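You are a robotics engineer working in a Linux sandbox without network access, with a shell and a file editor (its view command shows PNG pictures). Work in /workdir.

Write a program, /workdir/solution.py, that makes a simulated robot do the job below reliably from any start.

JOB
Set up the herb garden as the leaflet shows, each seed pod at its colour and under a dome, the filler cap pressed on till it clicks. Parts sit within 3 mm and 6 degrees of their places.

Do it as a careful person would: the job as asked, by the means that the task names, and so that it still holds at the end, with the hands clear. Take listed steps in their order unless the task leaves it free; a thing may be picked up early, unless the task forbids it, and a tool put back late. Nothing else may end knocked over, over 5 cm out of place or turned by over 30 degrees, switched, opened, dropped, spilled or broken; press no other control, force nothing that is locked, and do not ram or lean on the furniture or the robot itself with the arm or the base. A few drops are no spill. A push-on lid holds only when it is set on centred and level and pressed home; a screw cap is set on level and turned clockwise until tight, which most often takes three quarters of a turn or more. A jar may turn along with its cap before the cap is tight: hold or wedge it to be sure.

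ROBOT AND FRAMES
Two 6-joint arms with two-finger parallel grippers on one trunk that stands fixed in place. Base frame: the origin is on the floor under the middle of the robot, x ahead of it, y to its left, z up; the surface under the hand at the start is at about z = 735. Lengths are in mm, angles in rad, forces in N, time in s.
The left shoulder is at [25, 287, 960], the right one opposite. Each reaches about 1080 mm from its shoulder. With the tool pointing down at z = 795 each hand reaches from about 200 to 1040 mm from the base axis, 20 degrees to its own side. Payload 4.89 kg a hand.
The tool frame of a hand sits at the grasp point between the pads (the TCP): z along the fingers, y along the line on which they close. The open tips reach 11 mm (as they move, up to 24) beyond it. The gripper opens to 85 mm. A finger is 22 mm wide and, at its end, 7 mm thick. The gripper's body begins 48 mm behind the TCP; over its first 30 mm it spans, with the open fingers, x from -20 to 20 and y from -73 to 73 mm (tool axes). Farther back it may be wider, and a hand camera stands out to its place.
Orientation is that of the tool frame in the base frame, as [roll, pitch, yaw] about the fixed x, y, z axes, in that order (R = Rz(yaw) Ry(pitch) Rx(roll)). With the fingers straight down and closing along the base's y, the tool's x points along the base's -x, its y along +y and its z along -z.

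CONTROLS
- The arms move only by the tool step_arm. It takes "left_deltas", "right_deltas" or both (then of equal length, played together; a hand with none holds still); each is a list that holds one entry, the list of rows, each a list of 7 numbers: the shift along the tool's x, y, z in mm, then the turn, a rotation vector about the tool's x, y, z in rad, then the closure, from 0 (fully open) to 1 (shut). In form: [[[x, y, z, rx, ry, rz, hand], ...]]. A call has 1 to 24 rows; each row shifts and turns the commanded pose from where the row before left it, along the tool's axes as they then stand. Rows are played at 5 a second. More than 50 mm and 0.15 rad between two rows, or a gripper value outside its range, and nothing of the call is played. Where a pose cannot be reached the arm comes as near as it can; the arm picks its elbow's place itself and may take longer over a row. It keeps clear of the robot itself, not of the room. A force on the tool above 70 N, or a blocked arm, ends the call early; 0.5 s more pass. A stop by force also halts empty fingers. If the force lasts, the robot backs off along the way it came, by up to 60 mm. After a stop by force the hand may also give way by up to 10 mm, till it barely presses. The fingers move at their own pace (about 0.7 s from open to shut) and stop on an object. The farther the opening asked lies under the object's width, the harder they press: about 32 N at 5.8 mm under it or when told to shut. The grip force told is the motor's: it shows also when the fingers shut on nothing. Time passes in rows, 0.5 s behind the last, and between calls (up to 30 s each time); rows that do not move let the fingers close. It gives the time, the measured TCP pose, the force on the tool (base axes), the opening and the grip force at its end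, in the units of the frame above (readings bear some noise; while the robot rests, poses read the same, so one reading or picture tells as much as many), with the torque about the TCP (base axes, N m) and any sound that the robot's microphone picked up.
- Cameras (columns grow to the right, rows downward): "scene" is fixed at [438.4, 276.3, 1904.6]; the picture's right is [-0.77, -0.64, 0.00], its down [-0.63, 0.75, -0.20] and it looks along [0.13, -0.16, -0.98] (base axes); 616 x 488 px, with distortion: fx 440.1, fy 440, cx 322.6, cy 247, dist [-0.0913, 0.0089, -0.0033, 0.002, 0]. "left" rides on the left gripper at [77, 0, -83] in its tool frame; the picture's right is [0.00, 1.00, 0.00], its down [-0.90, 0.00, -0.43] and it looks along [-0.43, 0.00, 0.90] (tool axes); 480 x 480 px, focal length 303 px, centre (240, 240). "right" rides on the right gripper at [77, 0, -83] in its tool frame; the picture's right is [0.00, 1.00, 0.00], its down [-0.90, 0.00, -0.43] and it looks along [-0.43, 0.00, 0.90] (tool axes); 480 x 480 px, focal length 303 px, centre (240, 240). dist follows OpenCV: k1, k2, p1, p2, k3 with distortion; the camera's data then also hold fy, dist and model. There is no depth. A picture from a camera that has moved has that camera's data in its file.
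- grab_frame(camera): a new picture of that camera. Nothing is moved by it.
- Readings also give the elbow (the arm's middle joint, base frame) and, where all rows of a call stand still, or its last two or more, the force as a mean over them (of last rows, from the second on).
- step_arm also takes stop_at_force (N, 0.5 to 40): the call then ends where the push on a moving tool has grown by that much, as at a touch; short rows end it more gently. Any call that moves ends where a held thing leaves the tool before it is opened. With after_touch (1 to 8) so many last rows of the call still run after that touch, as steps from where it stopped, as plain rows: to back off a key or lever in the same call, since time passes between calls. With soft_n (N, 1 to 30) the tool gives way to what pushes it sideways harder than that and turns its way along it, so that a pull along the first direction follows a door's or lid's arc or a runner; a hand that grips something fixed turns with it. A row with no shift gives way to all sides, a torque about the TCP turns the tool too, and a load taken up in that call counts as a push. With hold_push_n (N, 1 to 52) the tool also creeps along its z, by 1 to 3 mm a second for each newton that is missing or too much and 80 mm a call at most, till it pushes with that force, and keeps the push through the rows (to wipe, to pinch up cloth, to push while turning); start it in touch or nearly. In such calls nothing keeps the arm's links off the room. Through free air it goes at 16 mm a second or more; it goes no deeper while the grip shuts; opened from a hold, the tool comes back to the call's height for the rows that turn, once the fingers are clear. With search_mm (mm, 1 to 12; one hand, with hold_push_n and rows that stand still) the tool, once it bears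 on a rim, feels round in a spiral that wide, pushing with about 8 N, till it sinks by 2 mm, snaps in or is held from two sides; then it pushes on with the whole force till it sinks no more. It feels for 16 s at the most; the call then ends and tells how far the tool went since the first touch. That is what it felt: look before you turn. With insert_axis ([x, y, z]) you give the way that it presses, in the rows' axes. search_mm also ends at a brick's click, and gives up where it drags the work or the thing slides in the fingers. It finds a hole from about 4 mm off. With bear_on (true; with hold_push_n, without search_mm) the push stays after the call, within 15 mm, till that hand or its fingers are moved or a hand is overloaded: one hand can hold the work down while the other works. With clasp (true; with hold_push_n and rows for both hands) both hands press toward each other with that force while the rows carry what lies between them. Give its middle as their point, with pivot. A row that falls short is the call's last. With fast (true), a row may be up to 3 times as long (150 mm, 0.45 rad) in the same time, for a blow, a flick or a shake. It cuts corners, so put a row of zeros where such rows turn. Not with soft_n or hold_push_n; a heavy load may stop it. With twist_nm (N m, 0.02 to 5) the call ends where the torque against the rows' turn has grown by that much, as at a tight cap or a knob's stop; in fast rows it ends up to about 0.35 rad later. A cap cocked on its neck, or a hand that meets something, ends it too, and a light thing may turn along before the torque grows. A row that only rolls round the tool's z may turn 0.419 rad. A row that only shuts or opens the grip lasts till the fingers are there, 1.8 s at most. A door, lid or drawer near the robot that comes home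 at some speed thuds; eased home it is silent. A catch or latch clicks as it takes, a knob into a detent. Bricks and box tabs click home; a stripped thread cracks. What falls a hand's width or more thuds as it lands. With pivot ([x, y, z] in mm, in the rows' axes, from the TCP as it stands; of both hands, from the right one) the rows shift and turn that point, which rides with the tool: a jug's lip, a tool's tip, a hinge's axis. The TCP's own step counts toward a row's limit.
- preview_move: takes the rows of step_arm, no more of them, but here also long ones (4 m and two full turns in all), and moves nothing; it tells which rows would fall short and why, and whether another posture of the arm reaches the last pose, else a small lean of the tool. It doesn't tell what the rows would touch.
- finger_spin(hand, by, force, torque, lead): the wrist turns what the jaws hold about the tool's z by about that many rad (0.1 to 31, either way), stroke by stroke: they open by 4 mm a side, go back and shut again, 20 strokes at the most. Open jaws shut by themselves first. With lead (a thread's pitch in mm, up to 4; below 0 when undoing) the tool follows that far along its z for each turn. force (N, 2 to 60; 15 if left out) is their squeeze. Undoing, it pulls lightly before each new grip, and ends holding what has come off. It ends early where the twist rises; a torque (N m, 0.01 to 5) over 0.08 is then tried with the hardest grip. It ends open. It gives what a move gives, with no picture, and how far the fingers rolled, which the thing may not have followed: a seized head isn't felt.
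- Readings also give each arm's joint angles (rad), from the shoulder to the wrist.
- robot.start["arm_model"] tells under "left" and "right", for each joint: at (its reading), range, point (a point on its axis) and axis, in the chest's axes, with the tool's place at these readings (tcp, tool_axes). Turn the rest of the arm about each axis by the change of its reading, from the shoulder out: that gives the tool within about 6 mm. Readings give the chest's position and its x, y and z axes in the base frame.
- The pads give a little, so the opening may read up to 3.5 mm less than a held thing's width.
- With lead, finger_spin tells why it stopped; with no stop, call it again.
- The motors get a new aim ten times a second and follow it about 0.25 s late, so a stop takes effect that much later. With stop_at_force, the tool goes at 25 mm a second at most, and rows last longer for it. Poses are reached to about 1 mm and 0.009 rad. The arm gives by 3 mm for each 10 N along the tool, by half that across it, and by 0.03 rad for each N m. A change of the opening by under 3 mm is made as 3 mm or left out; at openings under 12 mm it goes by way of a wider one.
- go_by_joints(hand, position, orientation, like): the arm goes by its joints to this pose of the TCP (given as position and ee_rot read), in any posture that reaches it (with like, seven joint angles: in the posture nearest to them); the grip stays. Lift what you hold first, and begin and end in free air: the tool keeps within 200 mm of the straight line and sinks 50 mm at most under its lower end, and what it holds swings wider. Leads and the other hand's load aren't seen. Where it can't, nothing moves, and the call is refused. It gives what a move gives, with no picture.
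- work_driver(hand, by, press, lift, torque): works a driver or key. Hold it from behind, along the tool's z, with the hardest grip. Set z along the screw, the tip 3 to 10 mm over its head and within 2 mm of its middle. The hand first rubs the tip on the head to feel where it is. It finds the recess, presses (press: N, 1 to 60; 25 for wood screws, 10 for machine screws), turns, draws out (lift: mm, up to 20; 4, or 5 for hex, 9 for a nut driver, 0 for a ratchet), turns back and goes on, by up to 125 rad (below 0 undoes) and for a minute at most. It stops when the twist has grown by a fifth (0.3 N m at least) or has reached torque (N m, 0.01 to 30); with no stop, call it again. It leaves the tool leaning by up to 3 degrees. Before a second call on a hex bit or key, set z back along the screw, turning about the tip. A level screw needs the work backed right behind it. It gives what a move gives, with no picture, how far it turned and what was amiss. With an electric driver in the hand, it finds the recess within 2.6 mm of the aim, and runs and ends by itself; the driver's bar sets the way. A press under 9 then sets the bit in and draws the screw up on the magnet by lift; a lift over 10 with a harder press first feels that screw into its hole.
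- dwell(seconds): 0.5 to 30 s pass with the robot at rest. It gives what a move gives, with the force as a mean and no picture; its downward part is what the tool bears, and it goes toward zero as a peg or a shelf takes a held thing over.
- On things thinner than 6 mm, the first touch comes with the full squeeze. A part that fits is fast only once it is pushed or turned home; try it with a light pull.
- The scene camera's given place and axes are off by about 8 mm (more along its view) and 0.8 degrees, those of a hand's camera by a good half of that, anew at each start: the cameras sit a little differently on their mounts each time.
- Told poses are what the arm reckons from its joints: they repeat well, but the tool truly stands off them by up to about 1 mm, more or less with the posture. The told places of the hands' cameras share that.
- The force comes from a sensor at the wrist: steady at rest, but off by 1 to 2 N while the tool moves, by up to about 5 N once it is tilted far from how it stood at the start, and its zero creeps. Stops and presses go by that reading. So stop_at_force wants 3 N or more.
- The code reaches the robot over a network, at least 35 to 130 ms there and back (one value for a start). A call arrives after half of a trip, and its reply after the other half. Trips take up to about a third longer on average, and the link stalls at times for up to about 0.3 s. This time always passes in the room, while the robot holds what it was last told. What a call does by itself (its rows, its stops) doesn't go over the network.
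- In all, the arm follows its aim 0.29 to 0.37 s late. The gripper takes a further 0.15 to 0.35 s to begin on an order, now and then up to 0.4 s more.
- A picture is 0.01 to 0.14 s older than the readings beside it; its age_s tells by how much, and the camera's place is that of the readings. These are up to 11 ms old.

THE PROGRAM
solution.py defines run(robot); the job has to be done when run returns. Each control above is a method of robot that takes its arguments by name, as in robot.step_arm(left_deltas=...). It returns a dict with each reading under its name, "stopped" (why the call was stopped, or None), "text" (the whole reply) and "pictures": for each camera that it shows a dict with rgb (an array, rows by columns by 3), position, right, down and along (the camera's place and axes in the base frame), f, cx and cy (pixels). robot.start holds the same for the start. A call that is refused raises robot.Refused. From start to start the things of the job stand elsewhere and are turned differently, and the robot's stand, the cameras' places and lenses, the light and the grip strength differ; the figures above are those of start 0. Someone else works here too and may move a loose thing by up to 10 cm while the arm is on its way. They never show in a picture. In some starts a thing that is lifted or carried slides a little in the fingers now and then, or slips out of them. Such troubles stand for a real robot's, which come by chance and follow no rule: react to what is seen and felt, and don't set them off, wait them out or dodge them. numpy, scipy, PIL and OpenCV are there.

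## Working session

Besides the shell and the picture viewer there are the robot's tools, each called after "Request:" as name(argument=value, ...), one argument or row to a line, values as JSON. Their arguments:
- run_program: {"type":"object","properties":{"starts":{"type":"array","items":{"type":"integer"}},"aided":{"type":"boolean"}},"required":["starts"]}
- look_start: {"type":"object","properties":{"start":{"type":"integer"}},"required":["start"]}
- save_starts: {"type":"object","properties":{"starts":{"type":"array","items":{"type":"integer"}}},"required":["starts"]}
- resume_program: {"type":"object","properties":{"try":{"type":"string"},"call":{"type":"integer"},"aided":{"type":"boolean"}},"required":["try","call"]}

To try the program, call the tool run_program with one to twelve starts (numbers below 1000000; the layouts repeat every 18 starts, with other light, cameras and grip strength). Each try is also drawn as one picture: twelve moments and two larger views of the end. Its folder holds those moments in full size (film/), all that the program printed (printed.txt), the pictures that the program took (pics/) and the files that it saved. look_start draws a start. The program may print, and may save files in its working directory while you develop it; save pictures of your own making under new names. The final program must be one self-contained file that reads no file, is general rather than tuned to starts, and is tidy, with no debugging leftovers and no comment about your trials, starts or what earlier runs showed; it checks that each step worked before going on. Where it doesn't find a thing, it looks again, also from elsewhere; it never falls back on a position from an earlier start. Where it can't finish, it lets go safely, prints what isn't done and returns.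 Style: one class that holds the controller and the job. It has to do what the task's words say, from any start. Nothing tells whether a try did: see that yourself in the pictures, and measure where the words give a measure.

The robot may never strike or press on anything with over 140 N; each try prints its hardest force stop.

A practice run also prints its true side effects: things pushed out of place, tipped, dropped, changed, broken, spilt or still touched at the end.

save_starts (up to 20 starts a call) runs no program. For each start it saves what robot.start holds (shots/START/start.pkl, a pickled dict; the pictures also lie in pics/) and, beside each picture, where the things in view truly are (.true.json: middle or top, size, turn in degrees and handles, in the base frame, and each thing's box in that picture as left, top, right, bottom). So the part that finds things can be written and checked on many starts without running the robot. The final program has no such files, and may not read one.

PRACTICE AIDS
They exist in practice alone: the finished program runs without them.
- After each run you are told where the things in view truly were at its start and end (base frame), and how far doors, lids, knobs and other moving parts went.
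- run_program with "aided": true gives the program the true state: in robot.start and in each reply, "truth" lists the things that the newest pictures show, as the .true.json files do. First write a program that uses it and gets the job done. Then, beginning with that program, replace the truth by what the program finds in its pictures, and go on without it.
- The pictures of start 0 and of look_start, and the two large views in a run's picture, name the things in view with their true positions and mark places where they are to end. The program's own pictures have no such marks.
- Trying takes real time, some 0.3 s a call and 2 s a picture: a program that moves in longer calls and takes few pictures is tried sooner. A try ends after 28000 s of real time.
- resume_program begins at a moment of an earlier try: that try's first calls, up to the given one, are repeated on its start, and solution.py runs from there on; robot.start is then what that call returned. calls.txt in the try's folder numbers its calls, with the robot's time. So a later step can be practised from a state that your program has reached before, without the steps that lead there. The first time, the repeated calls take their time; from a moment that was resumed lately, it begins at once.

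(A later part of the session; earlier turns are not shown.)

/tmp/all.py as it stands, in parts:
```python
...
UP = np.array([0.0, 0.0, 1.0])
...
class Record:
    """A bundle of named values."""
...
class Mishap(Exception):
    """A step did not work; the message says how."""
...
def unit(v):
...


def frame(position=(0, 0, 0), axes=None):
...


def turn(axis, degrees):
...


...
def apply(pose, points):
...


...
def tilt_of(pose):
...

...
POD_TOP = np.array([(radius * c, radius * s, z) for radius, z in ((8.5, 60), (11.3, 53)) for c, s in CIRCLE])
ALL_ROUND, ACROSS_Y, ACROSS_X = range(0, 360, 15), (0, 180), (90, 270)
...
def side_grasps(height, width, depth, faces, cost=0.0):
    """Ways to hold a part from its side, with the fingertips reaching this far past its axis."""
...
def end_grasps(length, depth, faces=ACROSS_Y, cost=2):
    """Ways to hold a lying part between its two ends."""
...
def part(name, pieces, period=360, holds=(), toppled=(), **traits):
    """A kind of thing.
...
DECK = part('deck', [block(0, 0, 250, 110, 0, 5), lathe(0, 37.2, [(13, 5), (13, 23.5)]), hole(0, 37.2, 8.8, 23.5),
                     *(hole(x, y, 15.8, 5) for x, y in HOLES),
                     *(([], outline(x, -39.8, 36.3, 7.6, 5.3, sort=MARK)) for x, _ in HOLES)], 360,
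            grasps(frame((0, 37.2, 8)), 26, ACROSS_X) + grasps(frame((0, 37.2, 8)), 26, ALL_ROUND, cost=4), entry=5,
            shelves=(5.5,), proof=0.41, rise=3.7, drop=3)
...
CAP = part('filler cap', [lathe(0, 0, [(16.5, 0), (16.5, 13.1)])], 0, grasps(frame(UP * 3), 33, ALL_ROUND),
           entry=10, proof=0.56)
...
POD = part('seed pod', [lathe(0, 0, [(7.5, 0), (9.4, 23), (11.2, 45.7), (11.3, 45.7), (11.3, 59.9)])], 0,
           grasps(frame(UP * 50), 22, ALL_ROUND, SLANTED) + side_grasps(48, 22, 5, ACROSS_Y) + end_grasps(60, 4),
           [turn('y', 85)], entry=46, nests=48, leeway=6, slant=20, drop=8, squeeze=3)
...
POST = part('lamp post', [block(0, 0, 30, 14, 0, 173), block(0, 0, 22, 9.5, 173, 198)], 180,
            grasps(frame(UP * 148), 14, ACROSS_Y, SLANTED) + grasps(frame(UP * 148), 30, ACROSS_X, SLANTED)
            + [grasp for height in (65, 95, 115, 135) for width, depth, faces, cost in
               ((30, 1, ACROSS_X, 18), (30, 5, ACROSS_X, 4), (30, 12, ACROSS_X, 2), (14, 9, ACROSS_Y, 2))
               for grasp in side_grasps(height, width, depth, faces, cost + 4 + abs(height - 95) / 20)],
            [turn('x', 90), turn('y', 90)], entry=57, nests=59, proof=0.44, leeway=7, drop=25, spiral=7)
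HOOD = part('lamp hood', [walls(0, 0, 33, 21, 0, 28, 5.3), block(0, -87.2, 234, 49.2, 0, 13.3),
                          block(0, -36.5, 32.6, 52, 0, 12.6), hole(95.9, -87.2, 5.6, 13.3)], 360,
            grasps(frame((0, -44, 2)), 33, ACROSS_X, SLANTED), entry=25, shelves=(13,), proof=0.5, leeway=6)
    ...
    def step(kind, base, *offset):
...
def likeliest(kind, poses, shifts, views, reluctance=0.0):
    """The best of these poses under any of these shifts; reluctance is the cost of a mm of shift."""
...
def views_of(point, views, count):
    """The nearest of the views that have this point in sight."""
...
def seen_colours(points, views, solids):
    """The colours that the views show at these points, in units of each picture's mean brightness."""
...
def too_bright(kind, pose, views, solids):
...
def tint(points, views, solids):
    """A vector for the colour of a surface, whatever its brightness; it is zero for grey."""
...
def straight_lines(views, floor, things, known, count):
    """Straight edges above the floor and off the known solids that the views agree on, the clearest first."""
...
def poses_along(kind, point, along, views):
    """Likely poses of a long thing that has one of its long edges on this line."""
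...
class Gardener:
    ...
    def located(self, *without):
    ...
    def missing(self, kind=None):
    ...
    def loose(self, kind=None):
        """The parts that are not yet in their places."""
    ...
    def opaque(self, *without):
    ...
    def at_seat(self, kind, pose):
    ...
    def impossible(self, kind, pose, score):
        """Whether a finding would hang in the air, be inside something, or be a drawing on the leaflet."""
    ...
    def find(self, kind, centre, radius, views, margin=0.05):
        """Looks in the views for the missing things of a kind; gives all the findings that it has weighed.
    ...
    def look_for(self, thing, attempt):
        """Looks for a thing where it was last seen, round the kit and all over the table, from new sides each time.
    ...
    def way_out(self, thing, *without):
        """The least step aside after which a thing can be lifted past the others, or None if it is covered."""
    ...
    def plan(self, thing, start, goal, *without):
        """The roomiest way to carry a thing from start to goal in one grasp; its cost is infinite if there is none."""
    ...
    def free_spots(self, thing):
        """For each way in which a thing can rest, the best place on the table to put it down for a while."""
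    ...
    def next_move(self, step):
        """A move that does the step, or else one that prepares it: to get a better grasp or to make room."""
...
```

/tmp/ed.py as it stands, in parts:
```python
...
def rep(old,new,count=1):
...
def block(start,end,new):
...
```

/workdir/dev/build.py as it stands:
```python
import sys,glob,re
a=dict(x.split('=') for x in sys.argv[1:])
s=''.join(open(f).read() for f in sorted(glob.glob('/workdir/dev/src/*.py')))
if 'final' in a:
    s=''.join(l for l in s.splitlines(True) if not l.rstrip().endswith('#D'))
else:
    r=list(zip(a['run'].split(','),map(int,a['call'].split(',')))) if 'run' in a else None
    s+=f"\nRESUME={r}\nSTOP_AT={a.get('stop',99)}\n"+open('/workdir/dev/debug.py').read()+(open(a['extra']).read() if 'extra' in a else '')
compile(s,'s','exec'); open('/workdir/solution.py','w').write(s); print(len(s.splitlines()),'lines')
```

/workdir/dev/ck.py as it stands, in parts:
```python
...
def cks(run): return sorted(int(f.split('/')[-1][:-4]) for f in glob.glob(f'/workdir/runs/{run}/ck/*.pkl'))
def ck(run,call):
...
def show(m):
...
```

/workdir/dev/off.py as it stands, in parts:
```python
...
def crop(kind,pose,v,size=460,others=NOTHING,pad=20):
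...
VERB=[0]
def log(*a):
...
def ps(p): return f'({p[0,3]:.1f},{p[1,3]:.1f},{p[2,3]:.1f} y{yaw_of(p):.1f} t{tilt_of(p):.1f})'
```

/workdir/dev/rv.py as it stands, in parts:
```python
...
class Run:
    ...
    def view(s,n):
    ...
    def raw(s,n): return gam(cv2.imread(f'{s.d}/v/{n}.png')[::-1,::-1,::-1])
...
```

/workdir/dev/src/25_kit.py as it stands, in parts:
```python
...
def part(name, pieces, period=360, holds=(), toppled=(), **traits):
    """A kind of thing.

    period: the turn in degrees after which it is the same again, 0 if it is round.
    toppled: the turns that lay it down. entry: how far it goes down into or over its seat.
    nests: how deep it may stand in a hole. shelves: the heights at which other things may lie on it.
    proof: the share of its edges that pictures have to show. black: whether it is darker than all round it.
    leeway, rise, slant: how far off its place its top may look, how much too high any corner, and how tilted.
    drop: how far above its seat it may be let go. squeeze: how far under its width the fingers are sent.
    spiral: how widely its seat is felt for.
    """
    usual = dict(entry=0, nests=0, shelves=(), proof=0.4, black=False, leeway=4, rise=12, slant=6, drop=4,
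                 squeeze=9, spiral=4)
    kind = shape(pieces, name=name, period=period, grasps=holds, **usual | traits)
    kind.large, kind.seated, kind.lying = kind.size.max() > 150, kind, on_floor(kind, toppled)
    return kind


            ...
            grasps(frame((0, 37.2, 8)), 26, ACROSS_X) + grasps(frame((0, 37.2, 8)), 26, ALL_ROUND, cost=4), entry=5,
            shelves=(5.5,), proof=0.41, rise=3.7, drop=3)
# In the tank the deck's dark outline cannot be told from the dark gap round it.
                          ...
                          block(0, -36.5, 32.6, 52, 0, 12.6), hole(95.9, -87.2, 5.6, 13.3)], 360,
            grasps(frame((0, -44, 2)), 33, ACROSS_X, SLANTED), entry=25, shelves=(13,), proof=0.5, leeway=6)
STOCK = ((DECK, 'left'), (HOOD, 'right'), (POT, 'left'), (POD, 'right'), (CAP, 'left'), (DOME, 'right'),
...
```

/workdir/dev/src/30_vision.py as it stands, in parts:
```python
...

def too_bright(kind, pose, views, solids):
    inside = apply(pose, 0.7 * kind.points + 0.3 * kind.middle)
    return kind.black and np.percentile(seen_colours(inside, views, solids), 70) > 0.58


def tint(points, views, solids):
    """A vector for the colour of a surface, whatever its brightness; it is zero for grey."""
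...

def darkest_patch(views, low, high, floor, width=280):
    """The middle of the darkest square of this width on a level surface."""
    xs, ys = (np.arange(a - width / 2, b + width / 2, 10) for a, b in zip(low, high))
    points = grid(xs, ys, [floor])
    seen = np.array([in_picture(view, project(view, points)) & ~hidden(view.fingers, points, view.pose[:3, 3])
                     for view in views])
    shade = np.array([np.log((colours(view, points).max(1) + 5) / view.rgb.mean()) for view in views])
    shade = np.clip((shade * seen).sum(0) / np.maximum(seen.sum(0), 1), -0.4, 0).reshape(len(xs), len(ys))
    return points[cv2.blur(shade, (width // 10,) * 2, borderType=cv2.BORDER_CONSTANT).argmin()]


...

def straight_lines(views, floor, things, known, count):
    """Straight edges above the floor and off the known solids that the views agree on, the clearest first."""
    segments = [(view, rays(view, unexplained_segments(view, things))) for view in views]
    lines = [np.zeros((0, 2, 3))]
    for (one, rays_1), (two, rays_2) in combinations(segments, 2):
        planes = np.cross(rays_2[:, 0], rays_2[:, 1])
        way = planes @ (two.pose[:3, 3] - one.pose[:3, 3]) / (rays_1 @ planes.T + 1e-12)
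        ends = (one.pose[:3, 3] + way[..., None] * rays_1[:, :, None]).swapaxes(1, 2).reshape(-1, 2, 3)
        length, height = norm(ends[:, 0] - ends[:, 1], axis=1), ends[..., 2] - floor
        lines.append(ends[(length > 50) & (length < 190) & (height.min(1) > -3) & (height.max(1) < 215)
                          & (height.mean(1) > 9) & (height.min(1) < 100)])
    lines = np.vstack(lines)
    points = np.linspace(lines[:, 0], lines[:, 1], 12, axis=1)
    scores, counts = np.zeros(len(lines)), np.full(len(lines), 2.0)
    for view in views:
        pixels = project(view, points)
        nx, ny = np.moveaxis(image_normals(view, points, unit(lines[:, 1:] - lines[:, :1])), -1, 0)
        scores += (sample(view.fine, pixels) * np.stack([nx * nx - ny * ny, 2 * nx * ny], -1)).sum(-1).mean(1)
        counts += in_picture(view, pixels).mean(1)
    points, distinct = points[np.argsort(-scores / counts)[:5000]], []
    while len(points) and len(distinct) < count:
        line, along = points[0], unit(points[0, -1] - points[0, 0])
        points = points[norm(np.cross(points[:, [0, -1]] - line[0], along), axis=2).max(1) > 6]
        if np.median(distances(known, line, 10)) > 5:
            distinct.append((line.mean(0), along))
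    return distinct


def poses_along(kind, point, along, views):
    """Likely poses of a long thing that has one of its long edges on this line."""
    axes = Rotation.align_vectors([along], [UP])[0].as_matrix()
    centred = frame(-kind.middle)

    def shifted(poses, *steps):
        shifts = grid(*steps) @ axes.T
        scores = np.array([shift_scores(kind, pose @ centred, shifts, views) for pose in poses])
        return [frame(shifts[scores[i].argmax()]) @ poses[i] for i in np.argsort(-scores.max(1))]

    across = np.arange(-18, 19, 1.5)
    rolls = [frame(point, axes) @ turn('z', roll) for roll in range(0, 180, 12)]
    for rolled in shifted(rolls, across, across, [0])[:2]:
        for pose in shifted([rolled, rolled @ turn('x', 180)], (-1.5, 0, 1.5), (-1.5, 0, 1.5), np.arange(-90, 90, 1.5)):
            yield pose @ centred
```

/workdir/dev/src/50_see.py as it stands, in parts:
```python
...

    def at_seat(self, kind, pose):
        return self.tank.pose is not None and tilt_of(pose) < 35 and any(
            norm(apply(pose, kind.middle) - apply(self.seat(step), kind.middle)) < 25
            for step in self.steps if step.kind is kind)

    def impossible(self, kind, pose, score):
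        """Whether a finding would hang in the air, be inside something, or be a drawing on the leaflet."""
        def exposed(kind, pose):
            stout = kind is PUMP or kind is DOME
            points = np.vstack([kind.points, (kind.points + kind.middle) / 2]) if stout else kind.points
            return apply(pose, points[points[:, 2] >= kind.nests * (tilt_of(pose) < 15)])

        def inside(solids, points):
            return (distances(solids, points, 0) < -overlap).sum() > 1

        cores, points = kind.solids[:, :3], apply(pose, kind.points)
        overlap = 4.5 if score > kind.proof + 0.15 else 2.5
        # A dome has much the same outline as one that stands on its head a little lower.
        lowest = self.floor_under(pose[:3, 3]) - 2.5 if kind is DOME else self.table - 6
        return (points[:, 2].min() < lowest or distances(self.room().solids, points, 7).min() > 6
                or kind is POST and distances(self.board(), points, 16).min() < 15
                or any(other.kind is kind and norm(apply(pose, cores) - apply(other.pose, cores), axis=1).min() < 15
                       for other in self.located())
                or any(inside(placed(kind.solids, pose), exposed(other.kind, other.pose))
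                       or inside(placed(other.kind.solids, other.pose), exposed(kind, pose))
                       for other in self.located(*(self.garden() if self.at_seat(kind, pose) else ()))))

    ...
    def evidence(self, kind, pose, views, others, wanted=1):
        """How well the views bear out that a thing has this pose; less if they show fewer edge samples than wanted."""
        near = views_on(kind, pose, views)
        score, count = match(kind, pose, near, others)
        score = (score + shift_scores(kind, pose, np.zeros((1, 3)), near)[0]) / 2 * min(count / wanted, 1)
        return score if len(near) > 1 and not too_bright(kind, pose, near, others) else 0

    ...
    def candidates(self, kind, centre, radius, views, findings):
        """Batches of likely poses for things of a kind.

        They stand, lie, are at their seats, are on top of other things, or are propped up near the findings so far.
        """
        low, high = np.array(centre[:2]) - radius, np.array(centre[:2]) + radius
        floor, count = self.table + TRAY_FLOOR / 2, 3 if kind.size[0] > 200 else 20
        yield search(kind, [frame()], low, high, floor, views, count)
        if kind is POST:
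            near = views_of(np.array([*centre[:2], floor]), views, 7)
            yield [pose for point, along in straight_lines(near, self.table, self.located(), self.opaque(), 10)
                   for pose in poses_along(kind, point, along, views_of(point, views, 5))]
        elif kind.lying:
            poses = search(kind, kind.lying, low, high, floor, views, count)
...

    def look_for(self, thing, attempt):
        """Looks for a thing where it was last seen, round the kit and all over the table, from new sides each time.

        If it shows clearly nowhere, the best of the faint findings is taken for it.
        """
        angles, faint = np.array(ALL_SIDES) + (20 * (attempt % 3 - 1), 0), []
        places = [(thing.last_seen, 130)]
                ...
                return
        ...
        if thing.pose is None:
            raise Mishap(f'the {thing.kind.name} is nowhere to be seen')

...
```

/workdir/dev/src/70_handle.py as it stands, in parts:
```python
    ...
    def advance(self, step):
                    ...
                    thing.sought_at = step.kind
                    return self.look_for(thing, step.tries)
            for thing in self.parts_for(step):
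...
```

View /tmp/m.png

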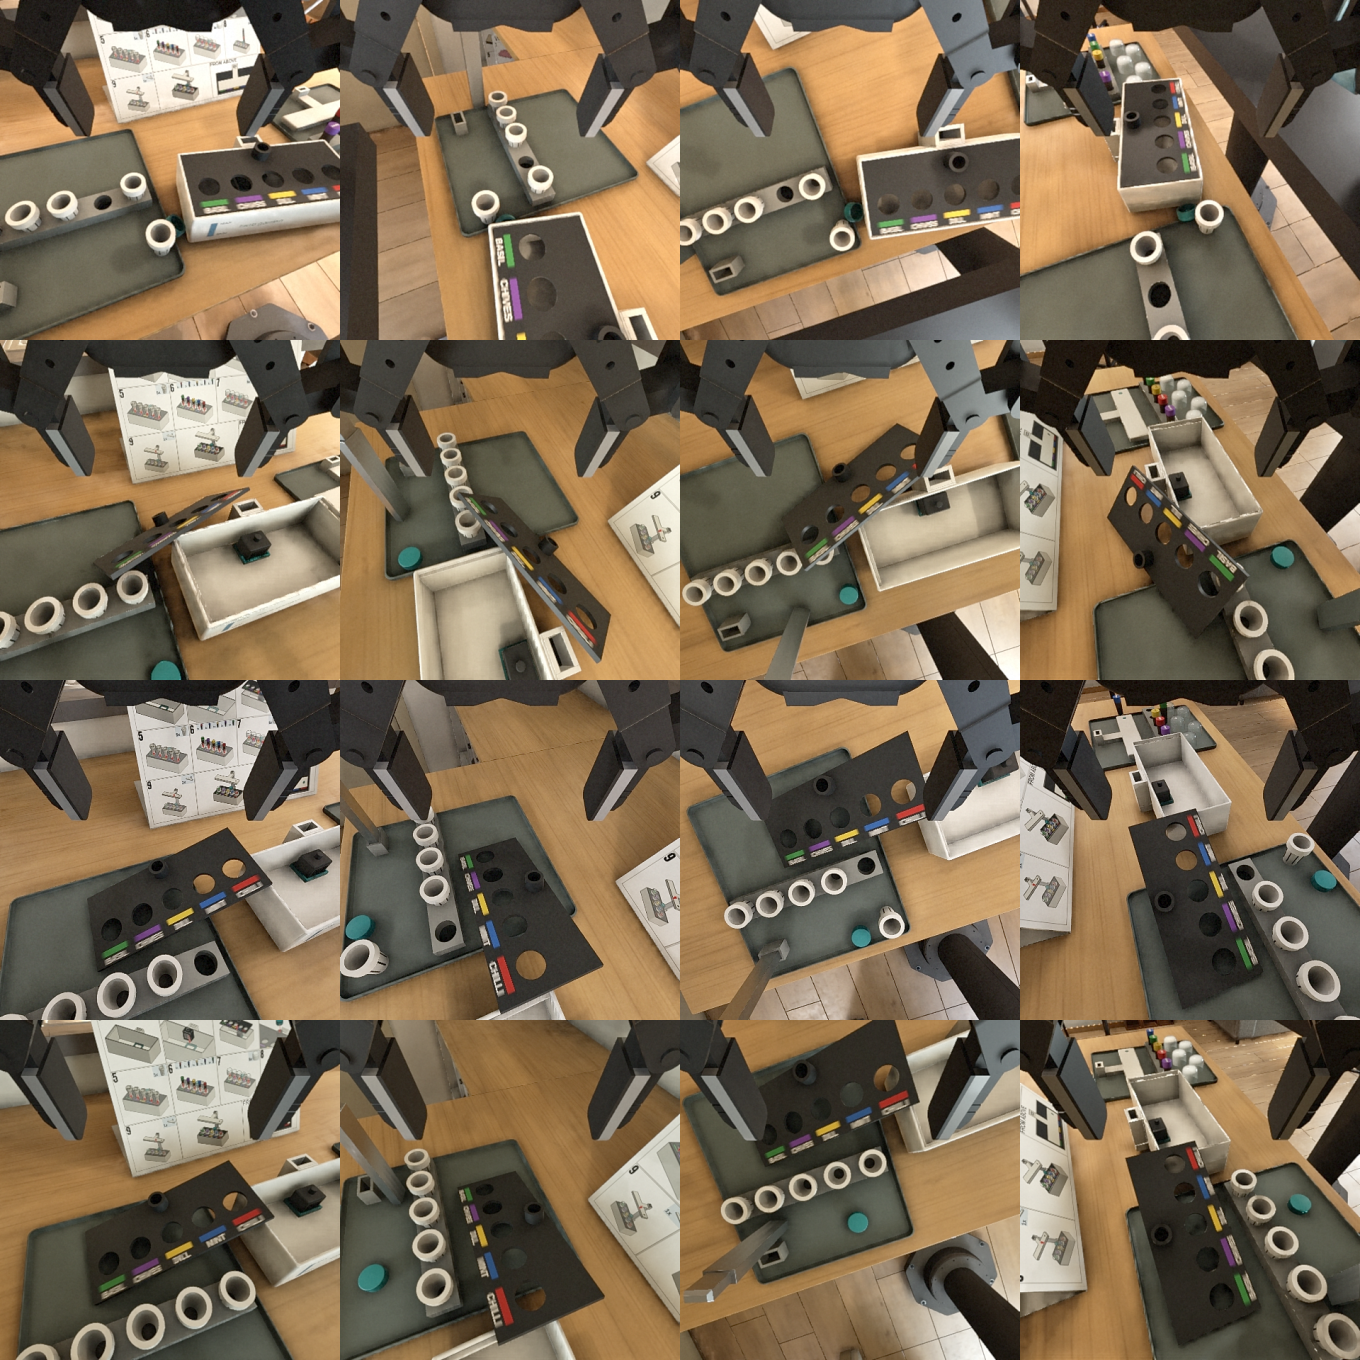

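```bash
cd /workdir/dev; grep -H -E "Timeout|CRASH" ../runs/049*/log.txt; cat > e.py <<'E'
from ed import *
rep('''            yield pose @ centred
''','''            yield pose @ centred


def poses_hinged(kind, point, along, views):
    """Likely poses of a flat thing, face up, that has one of its long upper edges on this line."""
    shifts = np.outer(np.arange(-110, 111, 1.5), along)
    for way in (along, -along):
        across = unit(np.cross(UP, way))
        hinge = frame(point, np.c_[way, across, np.cross(way, across)])
        poses = [hinge @ turn('x', roll) @ frame((0, -y, -z)) for y, z in kind.rims for roll in range(-70, 71, 2)]
        yield likeliest(kind, poses, shifts, views)
''')
rep("def straight_lines(views, floor, things, known, count):","def straight_lines(views, floor, things, known, longest, count=10):")
rep("(length > 50) & (length < 190) &","(length > 50) & (length < longest) &")
rep('''        if kind is POST:
            near = views_of(np.array([*centre[:2], floor]), views, 7)
            yield [pose for point, along in straight_lines(near, self.table, self.located(), self.opaque(), 10)
                   for pose in poses_along(kind, point, along, views_of(point, views, 5))]
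''','''        if kind is POST or kind.rims:
            near = views_of(np.array([*centre[:2], floor]), views, 7)
            lines = straight_lines(near, self.table, self.located(), self.opaque(), 260 if kind.rims else 190)
            poses_on = poses_hinged if kind.rims else poses_along
            yield [pose for point, along in lines for pose in poses_on(kind, point, along, views_of(point, views, 5))]
''')
rep("spiral: how widely its seat is felt for.","spiral: how widely its seat is felt for. rims: y and z of the long upper edges of a flat part.")
rep("squeeze=9, spiral=4)","squeeze=9, spiral=4, rims=())")
rep("proof=0.41, rise=3.7, drop=3)","proof=0.41, rise=3.7, drop=3, rims=((-55, 5), (55, 5)))")
rep("shelves=(13,), proof=0.5, leeway=6)","shelves=(13,), proof=0.5, leeway=6,\n            rims=((-111.8, 13.3), (-62.6, 13.3)))")
rep("They stand, lie, are at their seats, are on top of other things, or are propped up near the findings so far.","They stand, lie or lean, are at their seats or on top of other things, or are propped up near the findings.")
rep('''    def look_for(self, thing, attempt):''','''    def look_for(self, thing, step):''')
rep('''the best of the faint findings is taken for it.
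''','''the best of the faint findings is taken for it.
        A fruitless search counts as four tries of the step.
''')
rep("(20 * (attempt % 3 - 1), 0)","(20 * (step.tries % 3 - 1), 0)")
rep('''            raise Mishap(f'the {thing.kind.name} is nowhere to be seen')''','''            step.tries += 3
            raise Mishap(f'the {thing.kind.name} is nowhere to be seen')''')
rep("self.look_for(thing, step.tries)","self.look_for(thing, step)")
E
python e.py; cat > a.py <<'E'
from ck import *
VERB[0]=1; ims=[]
for s,call,n in eval(sys.argv[1]):
    R=Run(f'049_start{s}'); G=ck(f'049_start{s}',call); W=[R.view(i) for i in range(n,n+5)]; d=G.missing(DECK)[0]
    t=time.time(); F=G.find(DECK,d.last_seen,130,W,.17); print(s,round(time.time()-t),sorted([round(float(f.score),2) for f in F])[::-1][:8])
    if d.pose is not None: print(show(G.next_move(G.steps[1])))
E
(timeout 400 python a.py "[(85,76,29),(92,73,28)]" & timeout 400 python a.py "[(89,154,58)]"; python - <<'E'
from ck import *
R=Run('049_start80'); G=ck('049_start80',137); W=[R.view(i) for i in range(49,54)]; d=G.missing(CAP)[0]
F=sorted(G.find(CAP,d.last_seen,130,W,.17),key=lambda f:-f.score)
for f in F[:6]: print(ps(f.pose),round(f.score,2))
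f=[f for f in F if norm(f.pose[:2,3]-(370,290))<40][0]; print(ps(f.pose),f.score)
cv2.imwrite('/tmp/m.png',np.hstack([crop(CAP,f.pose,v,280,pad=40) for v in W])[...,::-1])
E
wait)
```

```text
../runs/049_start85/log.txt:Timeout (0:40:00)!
../runs/049_start89/log.txt:Timeout (0:40:00)!
../runs/049_start92/log.txt:Timeout (0:40:00)!
   found deck (755.4,272.1,776.9 y-88.5 t17.0) 0.75
89 27 [0.75, 0.75, 0.75, 0.75, 0.75, 0.64, 0.58, 0.54]
plan deck(755.4,272.1,776.9 y-88.5 t17.0)  left c5 (3,2) w26 o42/42 lean 17/0
(426.1,442.4,764.8 y-0.2 t0.0) 0.47
(353.5,299.4,744.1 y-103.2 t45.0) 0.46
(352.7,299.8,740.3 y90.7 t14.0) 0.44
(353.6,296.6,742.6 y0.4 t0.0) 0.43
(332.2,321.8,766.0 y0.2 t0.0) 0.42
(334.1,327.4,749.9 y-127.3 t29.7) 0.3
(353.5,299.4,744.1 y-103.2 t45.0) 0.4562939425356335
   found deck (670.8,146.2,785.4 y-70.5 t46.4) 0.69
85 28 [0.69, 0.69, 0.62, 0.6, 0.6, 0.49, 0.4, 0.38]
plan deck(670.8,146.2,785.4 y-70.5 t46.4)  left c9 (5,5) w26 o42/42 lean 23/24
   found deck (820.4,315.8,778.2 y-90.0 t17.6) 0.7
92 18 [0.71, 0.7, 0.7, 0.7, 0.65, 0.55, 0.52, 0.51]
plan deck(820.4,315.8,778.2 y-90.0 t17.6)  left c5 (3,2) w26 o42/42 lean 18/0
```

View /tmp/m.png

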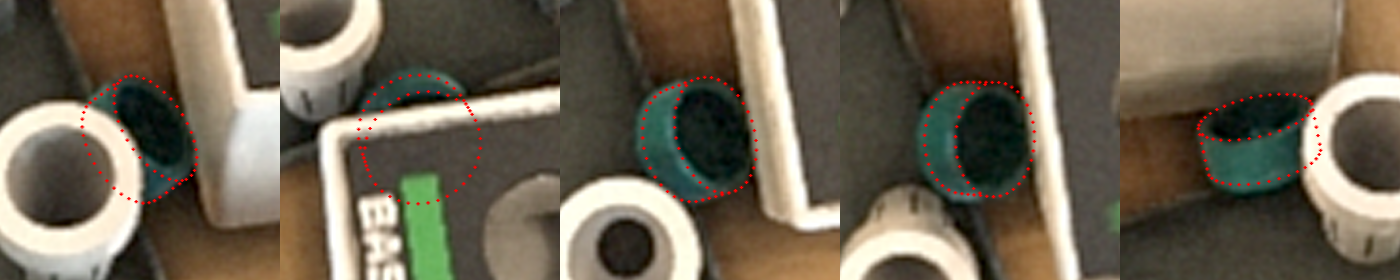

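```bash
cd /workdir/dev; rm -rf /tmp/src_v10; cp -r src /tmp/src_v10; sed 's/KINDS_/{DECK:1,POD:1,POST:1,HOOD:1}/' sl.py > /tmp/sl1.py; cat >> /tmp/sl1.py <<'E'
PATIENCE = 8
E
python build.py extra=/tmp/sl1.py
```

```text
1914 lines
```

Request:
run_program(
  starts=[85,92,96,81],
)

```text
start 85: the program ran to its end; ended at 1157 s after 546 calls; force stops 0; side effects: none; picture: runs/050_start85/film.png
truly, at the start (base frame, mm): herb garden tank middle [589.0, 36.0, 773.0], turned -92.0 degrees; water pump middle [527.0, 377.0, 761.0], turned -36.0 degrees; planting deck middle [718.0, 335.0, 751.0], turned -91.0 degrees; net pot middle [604.0, 443.0, 765.0], turned -91.0 degrees; basil seed pod middle [570.0, -324.0, 769.0], turned -87.0 degrees; sprouting dome middle [500.0, -168.0, 757.0], turned -87.0 degrees; net pot middle [602.0, 390.0, 765.0], turned -91.0 degrees; chives seed pod middle [562.0, -166.0, 769.0], turned -87.0 degrees; sprouting dome middle [467.0, -223.0, 757.0], turned -87.0 degrees; net pot middle [601.0, 337.0, 765.0], turned -91.0 degrees; dill seed pod middle [567.0, -271.0, 769.0], turned -87.0 degrees; sprouting dome middle [505.0, -274.0, 757.0], turned -87.0 degrees; net pot middle [600.0, 285.0, 765.0], turned -91.0 degrees; mint seed pod middle [572.0, -377.0, 769.0], turned -87.0 degrees; sprouting dome middle [472.0, -328.0, 757.0], turned -87.0 degrees; net pot middle [599.0, 232.0, 765.0], turned -91.0 degrees
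truly, at the end (base frame, mm): herb garden tank middle [589.0, 36.0, 773.0], turned -92.0 degrees; planting deck middle [576.0, 36.0, 817.0], turned -92.0 degrees; net pot middle [566.0, 132.0, 797.0], turned 179.0 degrees; basil seed pod middle [567.0, 131.0, 805.0], turned -28.0 degrees; sprouting dome middle [564.0, 36.0, 829.0], turned -74.0 degrees; net pot middle [566.0, 85.0, 797.0], turned 154.0 degrees; chives seed pod middle [566.0, 84.0, 805.0], turned -29.0 degrees; sprouting dome middle [561.0, -60.0, 829.0], turned -29.0 degrees; net pot middle [564.0, 36.0, 797.0], turned -167.0 degrees; dill seed pod middle [564.0, 35.0, 805.0], turned -39.0 degrees; sprouting dome middle [565.0, 84.0, 829.0], turned -15.0 degrees; net pot middle [562.0, -12.0, 797.0], turned -98.0 degrees; mint seed pod middle [562.0, -11.0, 805.0], turned -29.0 degrees; sprouting dome middle [562.0, -12.0, 829.0], turned -27.0 degrees; net pot middle [561.0, -60.0, 797.0], turned -169.0 degrees; chilli seed pod middle [562.0, -60.0, 805.0], turned -29.0 degrees
The herb garden is set up.

start 92: the program ran to its end; ended at 891 s after 347 calls; force stops 0; side effects: none; picture: runs/050_start92/film.png
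truly, at the start (base frame, mm): herb garden tank middle [781.0, 80.0, 773.0], turned -89.0 degrees; water pump middle [644.0, 387.0, 761.0], turned -16.0 degrees; planting deck middle [833.0, 377.0, 751.0], turned -91.0 degrees; net pot middle [718.0, 485.0, 765.0], turned -91.0 degrees; basil seed pod middle [709.0, -288.0, 769.0], turned -93.0 degrees; sprouting dome middle [654.0, -127.0, 757.0], turned -93.0 degrees; net pot middle [717.0, 432.0, 765.0], turned -91.0 degrees; chives seed pod middle [716.0, -130.0, 769.0], turned -93.0 degrees; sprouting dome middle [616.0, -178.0, 757.0], turned -93.0 degrees; net pot middle [716.0, 379.0, 765.0], turned -91.0 degrees; dill seed pod middle [712.0, -235.0, 769.0], turned -93.0 degrees; sprouting dome middle [650.0, -232.0, 757.0], turned -93.0 degrees; net pot middle [715.0, 327.0, 765.0], turned -91.0 degrees; mint seed pod middle [707.0, -341.0, 769.0], turned -93.0 degrees; sprouting dome middle [611.0, -283.0, 757.0], turned -93.0 degrees; net pot middle [713.0, 274.0, 765.0], turned -91.0 degrees
truly, at the end (base frame, mm): herb garden tank middle [780.0, 80.0, 773.0], turned -89.0 degrees; planting deck middle [768.0, 79.0, 817.0], turned -89.0 degrees; net pot middle [757.0, -17.0, 797.0], turned -12.0 degrees; basil seed pod middle [709.0, -288.0, 769.0], turned -93.0 degrees; sprouting dome middle [654.0, -127.0, 757.0], turned -93.0 degrees; net pot middle [757.0, 31.0, 797.0], turned 74.0 degrees; chives seed pod middle [716.0, -130.0, 769.0], turned -93.0 degrees; sprouting dome middle [616.0, -178.0, 757.0], turned -93.0 degrees; net pot middle [756.0, 127.0, 797.0], turned 135.0 degrees; dill seed pod middle [729.0, -83.0, 777.0], turned -68.0 degrees; sprouting dome middle [650.0, -232.0,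 757.0], turned -93.0 degrees; net pot middle [755.0, 174.0, 797.0], turned -166.0 degrees; mint seed pod middle [707.0, -341.0, 769.0], turned -93.0 degrees; sprouting dome middle [611.0, -283.0, 757.0], turned -93.0 degrees; net pot middle [756.0, 79.0, 797.0], turned -153.0 degrees; chilli seed pod middle [714.0, -182.0, 769.0], turned -93.0 degrees
Stopped: the seed pod took too many tries. Not done: seed pod, seed pod, seed pod, seed pod, seed pod, dome, dome, dome, dome, dome, lamp post, lamp hood

start 96: the program ran to its end; ended at 938 s after 405 calls; force stops 0; side effects: none; picture: runs/050_start96/film.png
truly, at the start (base frame, mm): herb garden tank middle [608.0, 43.0, 773.0], turned -96.0 degrees; water pump middle [457.0, 339.0, 761.0], turned 91.0 degrees; planting deck middle [686.0, 356.0, 751.0], turned -92.0 degrees; net pot middle [572.0, 466.0, 765.0], turned -92.0 degrees; basil seed pod middle [570.0, -318.0, 769.0], turned -90.0 degrees; sprouting dome middle [508.0, -159.0, 757.0], turned -90.0 degrees; net pot middle [571.0, 413.0, 765.0], turned -92.0 degrees; chives seed pod middle [570.0, -159.0, 769.0], turned -90.0 degrees; sprouting dome middle [472.0, -212.0, 757.0], turned -90.0 degrees; net pot middle [480.0, 398.0, 765.0], turned -75.0 degrees; dill seed pod middle [570.0, -265.0, 769.0], turned -90.0 degrees; sprouting dome middle [508.0, -265.0, 757.0], turned -90.0 degrees; net pot middle [567.0, 308.0, 765.0], turned -92.0 degrees; mint seed pod middle [570.0, -371.0, 769.0], turned -90.0 degrees; sprouting dome middle [472.0, -318.0, 757.0], turned -90.0 degrees; net pot middle [565.0, 255.0, 765.0], turned -92.0 degrees
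truly, at the end (base frame, mm): herb garden tank middle [608.0, 43.0, 773.0], turned -96.0 degrees; planting deck middle [595.0, 44.0, 817.0], turned -96.0 degrees; net pot middle [592.0, 141.0, 797.0], turned 150.0 degrees; basil seed pod middle [570.0, -318.0, 769.0], turned -90.0 degrees; sprouting dome middle [508.0, -159.0, 757.0], turned -90.0 degrees; net pot middle [574.0, -51.0, 797.0], turned 171.0 degrees; chives seed pod middle [452.0, 40.0, 765.0], turned -91.0 degrees; sprouting dome middle [472.0, -212.0, 757.0], turned -90.0 degrees; net pot middle [578.0, -3.0, 797.0], turned -80.0 degrees; dill seed pod middle [583.0, 45.0, 805.0], turned -50.0 degrees; sprouting dome middle [508.0, -265.0, 757.0], turned -90.0 degrees; net pot middle [587.0, 93.0, 797.0], turned -158.0 degrees; mint seed pod middle [570.0, -371.0, 769.0], turned -90.0 degrees; sprouting dome middle [472.0, -318.0, 757.0], turned -90.0 degrees; net pot middle [583.0, 45.0, 797.0], turned -157.0 degrees; chilli seed pod middle [587.0, 94.0, 805.0], turned -34.0 degrees
Stopped: the seed pod did not go down into its place. Not done: seed pod, seed pod, seed pod, seed pod, dome, dome, dome, dome, dome, lamp post, lamp hood

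start 81: the program ran to its end; ended at 720 s after 281 calls; force stops 0; side effects: none; picture: runs/050_start81/film.png
truly, at the start (base frame, mm): herb garden tank middle [622.0, 46.0, 773.0], turned -84.0 degrees; water pump middle [517.0, 337.0, 761.0], turned -87.0 degrees; planting deck middle [687.0, 369.0, 751.0], turned -84.0 degrees; net pot middle [439.0, 464.0, 765.0], turned -48.0 degrees; basil seed pod middle [573.0, -321.0, 769.0], turned -85.0 degrees; sprouting dome middle [497.0, -169.0, 757.0], turned -85.0 degrees; net pot middle [565.0, 409.0, 765.0], turned -84.0 degrees; chives seed pod middle [559.0, -164.0, 769.0], turned -85.0 degrees; sprouting dome middle [466.0, -225.0, 757.0], turned -85.0 degrees; net pot middle [571.0, 356.0, 765.0], turned -84.0 degrees; dill seed pod middle [599.0, -278.0, 769.0], turned 70.0 degrees; sprouting dome middle [507.0, -274.0, 757.0], turned -85.0 degrees; net pot middle [469.0, 226.0, 765.0], turned 21.0 degrees; mint seed pod middle [666.0, -414.0, 765.0], turned 142.0 degrees; sprouting dome middle [475.0, -330.0, 757.0], turned -85.0 degrees; net pot middle [582.0, 251.0, 765.0], turned -84.0 degrees
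truly, at the end (base frame, mm): herb garden tank middle [622.0, 46.0, 773.0], turned -84.0 degrees; planting deck middle [609.0, 44.0, 817.0], turned -84.0 degrees; net pot middle [607.0, -53.0, 797.0], turned -141.0 degrees; basil seed pod middle [573.0, -321.0, 769.0], turned -85.0 degrees; sprouting dome middle [497.0, -169.0, 757.0], turned -85.0 degrees; net pot middle [592.0, 90.0, 797.0], turned 162.0 degrees; chives seed pod middle [559.0, -164.0, 769.0], turned -85.0 degrees; sprouting dome middle [466.0, -225.0, 757.0], turned -85.0 degrees; net pot middle [603.0, -5.0, 797.0], turned -138.0 degrees; dill seed pod middle [611.0, -208.0, 749.0], turned -171.0 degrees; sprouting dome middle [507.0, -274.0, 757.0], turned -85.0 degrees; net pot middle [598.0, 42.0, 797.0], turned 12.0 degrees; mint seed pod middle [666.0, -414.0, 765.0], turned 142.0 degrees; sprouting dome middle [475.0, -330.0, 757.0], turned -85.0 degrees; net pot middle [587.0, 138.0, 797.0], turned -154.0 degrees; chilli seed pod middle [564.0, -216.0, 769.0], turned -85.0 degrees
Stopped: there is no way to bring the seed pod to its place. Not done: seed pod, seed pod, seed pod, seed pod, seed pod, dome, dome, dome, dome, dome, lamp post, lamp hood
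```

```bash
cp /tmp/solution_v9_final.py /workdir/solution.py; cd /workdir/runs; echo "--- 85"; grep -E "DROP|MISHAP|CRASH" 050_start85/log.txt | cut -c1-100;  for s in 92 96 81; do echo "--- $s"; sed -n '/DROP seed/,$p' 050_start$s/log.txt | grep -E "DROP|MISHAP|CRASH|  found |plan |no plan|stop:|BAD" | cut -c1-125 | uniq | head -19; done; cd ../dev; cat > a.py <<'E'
from ck import *
ims=[]
for s in (92,96,81):
    R=Run(f'050_start{s}'); L=open(R.d+'/log.txt').read().split('\n')
    i=[k for k,l in enumerate(L) if 'DROP' in l][-1]; call=int([l for l in L[i:] if l.startswith('==')][0].split('call ')[1].split()[0])
    n=[i for i,m in enumerate(R.meta) if m['call']>call][:5]; print(s,call,n,len(R.meta))
    ims.append(np.hstack([cv2.resize(R.raw(k),(360,360),interpolation=cv2.INTER_AREA)[...,::-1] for k in (n[0],n[1],n[3],len(R.meta)-1)]))
cv2.imwrite('/tmp/m.png',np.vstack(ims))
E
python a.py
```

```text
--- 85
   DROP deck 8 16 (639.2,171.5,828.9 y-91.1 t0.4)
   MISHAP the deck slipped out of the fingers
   DROP seed pod 1 15 (566.4,-270.9,799.3 y0.2 t0.3)
   MISHAP the seed pod slipped out of the fingers
   DROP lamp post 10 19 (576.6,161.1,865.1 y72.9 t0.5)
   MISHAP the lamp post slipped out of the fingers
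   MISHAP the left hand was stopped on its way
   DROP lamp hood 3 20 (736.9,-263.8,854.2 y-87.4 t0.3)
   MISHAP the lamp hood slipped out of the fingers
   MISHAP the lamp hood did not go down into its place
--- 92
   DROP seed pod 6 15 (728.3,-110.4,832.6 y20.2 t0.6)
   MISHAP the seed pod slipped out of the fingers
   found seed pod (774.7,3.1,778.4 y-85.3 t29.8) 0.58
   no plan
   sits#55 pump 0 v84x3 0.00/0 d=[-0. -0.  0.] y-0.0 t0.0 BAD
   plan seed pod(774.7,3.1,778.4 y-85.3 t29.8)  right c23 (10,13) w22 o38/38 lean 6/36
   sits#63 pump 0 v87x3 0.00/0 d=[ 0. -0.  0.] y0.0 t0.0 BAD
   no plan
   sits#71 pump 0 v90x3 0.00/0 d=[-0. -0.  0.] y0.0 t0.0 BAD
   plan seed pod(774.7,3.1,778.4 y-85.3 t29.8)  right c23 (10,13) w22 o38/38 lean 6/36
   sits#79 pump 0 v93x3 0.00/0 d=[0. 0. 0.] y-0.0 t0.0 BAD
   no plan
   sits#87 pump 0 v96x3 0.00/0 d=[0. 0. 0.] y0.0 t0.0 BAD
   plan seed pod(774.7,3.1,778.4 y-85.3 t29.8)  right c23 (9,13) w22 o38/38 lean 6/36
   sits#95 pump 0 v99x3 0.00/0 d=[0. 0. 0.] y0.0 t0.0 BAD
   no plan
   sits#103 pump 0 v102x3 0.00/0 d=[-0. -0.  0.] y-0.0 t0.0 BAD
   plan seed pod(774.7,3.1,778.4 y-85.3 t29.8)  right c23 (10,13) w22 o38/38 lean 6/36
   sits#111 pump 0 v105x3 0.00/0 d=[ 0. -0.  0.] y-0.0 t0.0 BAD
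--- 96
   DROP seed pod 7 14 (578.3,-32.7,848.1 y27.7 t1.4)
   MISHAP the seed pod slipped out of the fingers
   found seed pod (572.1,110.7,774.1 y-98.3 t26.7) 0.46
   plan seed pod(569.6,-212.3,738.8 y-0.4 t0.0)  right c7 (1,5) w22 o38/38 lean 12/12
   sits#71 seed pod 9 v103x1 0.73/40 d=[-0.  -0.9  0. ] y-0.0 t0.0 BAD
   plan seed pod(569.6,-370.7,738.8 y0.2 t0.0)  right c6 (1,5) w22 o38/38 lean 12/12
   sits#72 pump 0 v106x3 0.00/0 d=[ 0. -0.  0.] y-0.0 t0.0 BAD
   sits#81 seed pod 9 v106x3 0.66/120 d=[ 0.1 -0.7  0. ] y0.0 t0.0 BAD
   sits#82 pump 0 v111x5 0.00/0 d=[0. 0. 0.] y-0.0 t0.0 BAD
   sits#91 seed pod 9 v111x5 0.65/178 d=[-0.5 -0.3  0. ] y-0.0 t0.0 BAD
   MISHAP the seed pod does not sit right
   found seed pod (579.6,-32.0,831.3 y74.3 t86.4) 0.54
   plan seed pod(579.6,-32.0,831.3 y74.3 t86.4) PARK(450.0,40.0,735.0 y45.0 t0.0) right c43 (10,11) w22 o38/38 lean 41/45
   sits#92 pump 0 v119x3 0.00/0 d=[0. 0. 0.] y0.0 t0.0 BAD
   plan seed pod(579.6,-32.0,831.3 y74.3 t86.4) PARK(450.0,40.0,735.0 y45.0 t0.0) right c43 (10,11) w22 o38/38 lean 41/45
   found seed pod (452.6,40.0,735.0 y-1.0 t0.0) 0.77
   plan seed pod(452.6,40.0,735.0 y-1.0 t0.0)  right c7 (1,5) w22 o38/38 lean 12/12
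   MISHAP the seed pod did not go down into its place
   plan seed pod(586.8,91.7,840.0 y9.0 t0.2)  right c6 (1,5) w22 o38/38 lean 12/12
--- 81
   DROP seed pod 3 15 (598.2,-247.2,830.0 y3.4 t0.3)
   MISHAP the seed pod slipped out of the fingers
   found seed pod (616.8,-237.9,746.1 y103.6 t85.0) 0.56
   no plan
   sits#57 pump 0 v86x3 0.00/0 d=[0. 0. 0.] y0.0 t0.0 BAD
   no plan
   MISHAP there is no way to bring the seed pod to its place
   found seed pod (616.4,-238.3,746.1 y95.5 t85.2) 0.6
   no plan
   MISHAP there is no way to bring the seed pod to its place
   found seed pod (617.3,-238.0,746.4 y103.6 t84.9) 0.57
   no plan
   MISHAP there is no way to bring the seed pod to its place
92 238 [77, 78, 79, 80, 81] 124
96 275 [94, 95, 96, 97, 98] 136
81 242 [79, 80, 81, 82, 83] 97
```

View /tmp/m.png

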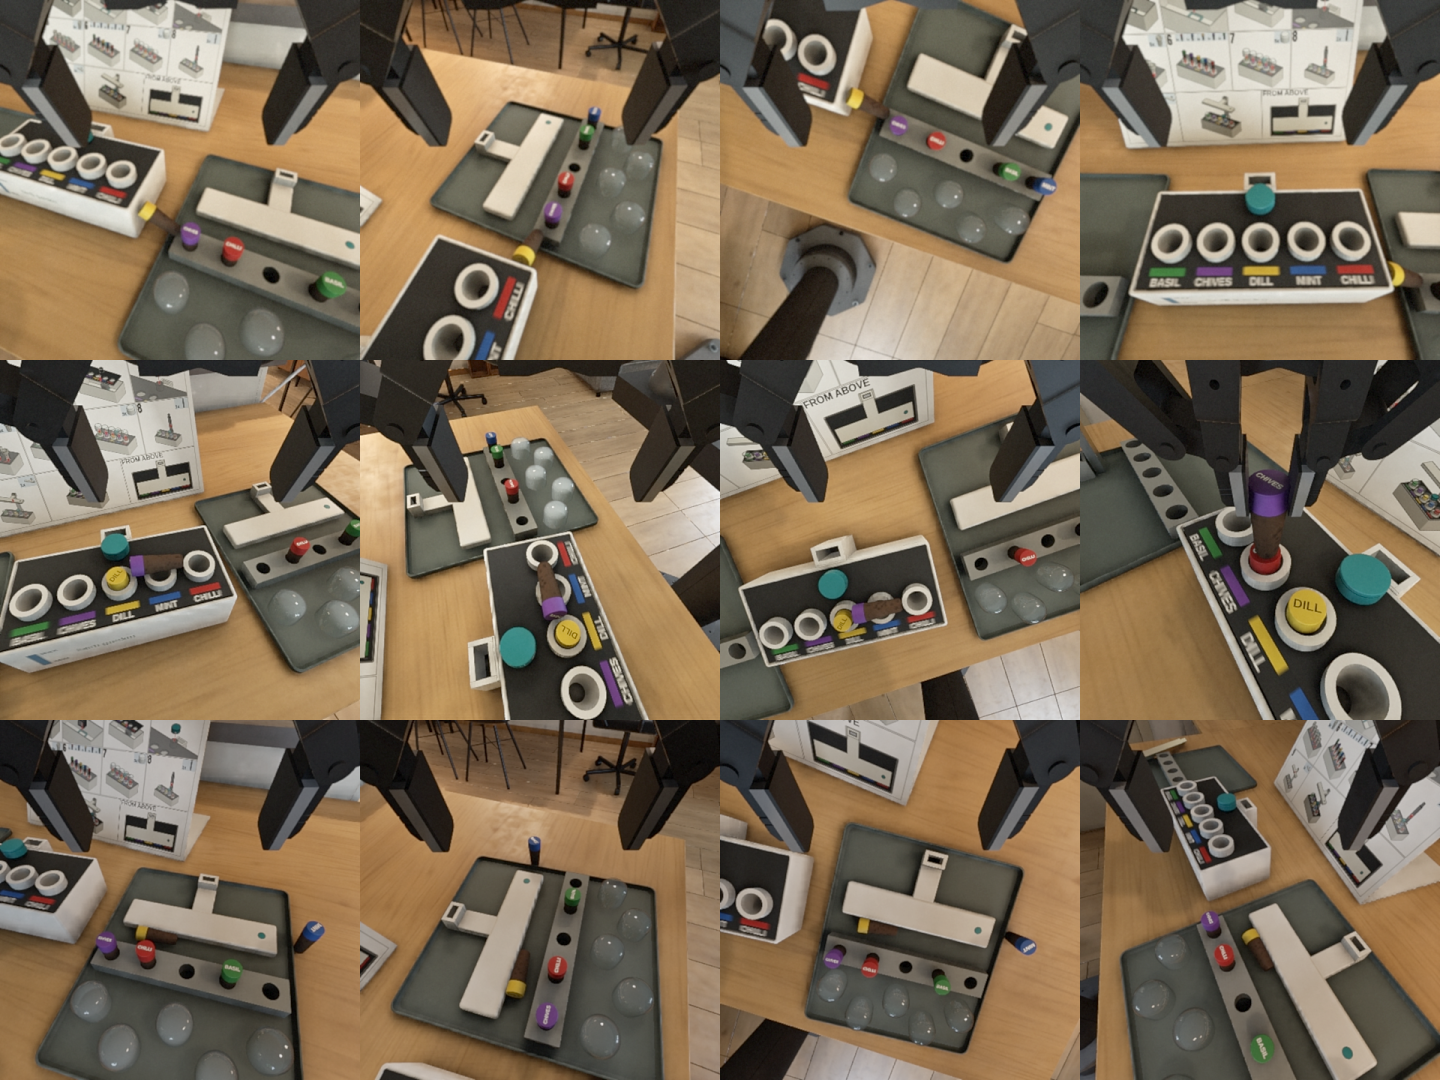

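```bash
cd /workdir/dev; grep -c "DROP deck" ../runs/050*/log.txt; cat > e.py <<'E'
from ed import *
rep('''def too_bright(kind, pose, views, solids):
    inside = apply(pose, 0.7 * kind.points + 0.3 * kind.middle)
    return kind.black and np.percentile(seen_colours(inside, views, solids), 70) > 0.58


''','')
rep('''def darkest_patch(''','''def off_colour(kind, pose, views, solids):
    """Whether a pod in this pose would have a grey top, or a black part would be too bright."""
    if kind is POD:
        return norm(tint(apply(pose, POD_TOP), views, solids)) < 0.17
    inside = apply(pose, 0.7 * kind.points + 0.3 * kind.middle)
    return kind.black and np.percentile(seen_colours(inside, views, solids), 70) > 0.58


def darkest_patch(''')
rep("too_bright(","off_colour(",2)
block("    def at_seat(","    def impossible(",'''    def at_seat(self, kind, pose):
        return self.tank.pose is not None and tilt_of(pose) < 35 and any(
            norm(apply(pose, kind.middle) - apply(seat, kind.middle)) < 25 and norm((pose - seat)[:2, 3]) < 16
            for seat in (self.seat(step) for step in self.steps if step.kind is kind))

''')
rep("shelves=(5.5,), proof=0.41","shelves=(5.5, 17.4), proof=0.41")
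E
python e.py; cat > a.py <<'E'
from ck import *
VERB[0]=1; ims=[]
for s,call,n in eval(sys.argv[1]):
    R=Run(f'050_start{s}'); G=ck(f'050_start{s}',call); W=[R.view(i) for i in range(n,n+5)]; d=G.missing(POD)[0]; h=d.hue
    t=time.time(); F=G.find(POD,d.last_seen,130,W,.17); print(s,round(time.time()-t),[(apply(f.pose,POD.middle).round(),round(tilt_of(f.pose)),round(float(f.score),2)) for f in sorted(F,key=lambda f:-f.score)[:9]])
    if d.pose is not None: print(h@d.hue,show(G.next_move(next(s for s in G.steps if not s.part))))
E
cat > b1.py <<'E'
from ck import *
c=[k for k in cks('050_start81') if k>242][0]; G=ck('050_start81',c); pod=max(G.loose(POD),key=lambda t:tilt_of(t.pose)); hood=G.loose(HOOD)[0]
print(ps(pod.pose),G.way_out(pod),'hood spots',len(list(G.free_spots(hood))),G.way_out(hood),G.plan(hood,hood.pose,hood.pose).cost,'without hood',G.plan(pod,pod.pose,pod.pose,hood).cost)
def shifted(gs,dx): return [Record(pose=g.pose@frame((dx,0,0)),width=g.width,cost=g.cost) for g in gs]
for n,g in (('d-3',end_grasps(60,-3)),('d-1',end_grasps(60,-1)),('off',shifted(end_grasps(60,4),5)+shifted(end_grasps(60,4),-5)),('side30',side_grasps(30,20,4,ACROSS_Y))):
    POD.grasps=g; print(n,G.plan(pod,pod.pose,pod.pose).cost)
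E
(timeout 400 python a.py "[(92,238,77)]" & timeout 400 python a.py "[(96,275,94)]"; timeout 200 python b1.py; wait)
```

```text
../runs/050_start81/log.txt:1
../runs/050_start85/log.txt:1
../runs/050_start92/log.txt:1
../runs/050_start96/log.txt:1
   not found seed pod [('(730.3,-62.8,741.3 y-0.3 t0.0)', np.float64(0.35)), ('(726.9,-77.1,735.1 y57.0 t12.5)', np.float64(0.3))]
92 20 [(array([ 714., -182.,  770.]), 0, 0.64), (array([ 717., -130.,  770.]), 0, 0.61), (array([730., -54., 772.]), 21, 0.46), (array([ 714., -182.,  784.]), 0, 0.44), (array([730., -63., 771.]), 0, 0.35), (array([770.,   1., 822.]), 81, 0.34), (array([ 815., -153.,  748.]), 87, 0.33), (array([ 710., -122.,  751.]), 89, 0.33), (array([759.,   5., 825.]), 86, 0.33)]
   found seed pod (578.7,-31.8,830.0 y72.6 t86.3) 0.58
96 21 [(array([583.,  -2., 832.]), 86, 0.58), (array([590.,  43., 835.]), 93, 0.36), (array([588.,  71., 820.]), 85, 0.31), (array([587.,  27., 832.]), 84, 0.31), (array([588.,  13., 812.]), 21, 0.28), (array([589.,  67., 830.]), 81, 0.26), (array([600.,  65., 821.]), 86, 0.26), (array([ 743., -144.,  751.]), 93, 0.21), (array([660., -90., 743.]), 85, 0.2)]
0.9970078655585988 plan seed pod(578.7,-31.8,830.0 y72.6 t86.3) PARK(450.0,40.0,735.0 y45.0 t0.0) right c43 (10,11) w22 o38/38 lean 41/45
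(616.8,-237.9,746.1 y103.6 t85.0) [0. 0. 0.] hood spots 4 [0. 0. 0.] 5.4732534233302825 without hood 5.553686881656828
d-3 inf
d-1 inf
off inf
side30 inf
```

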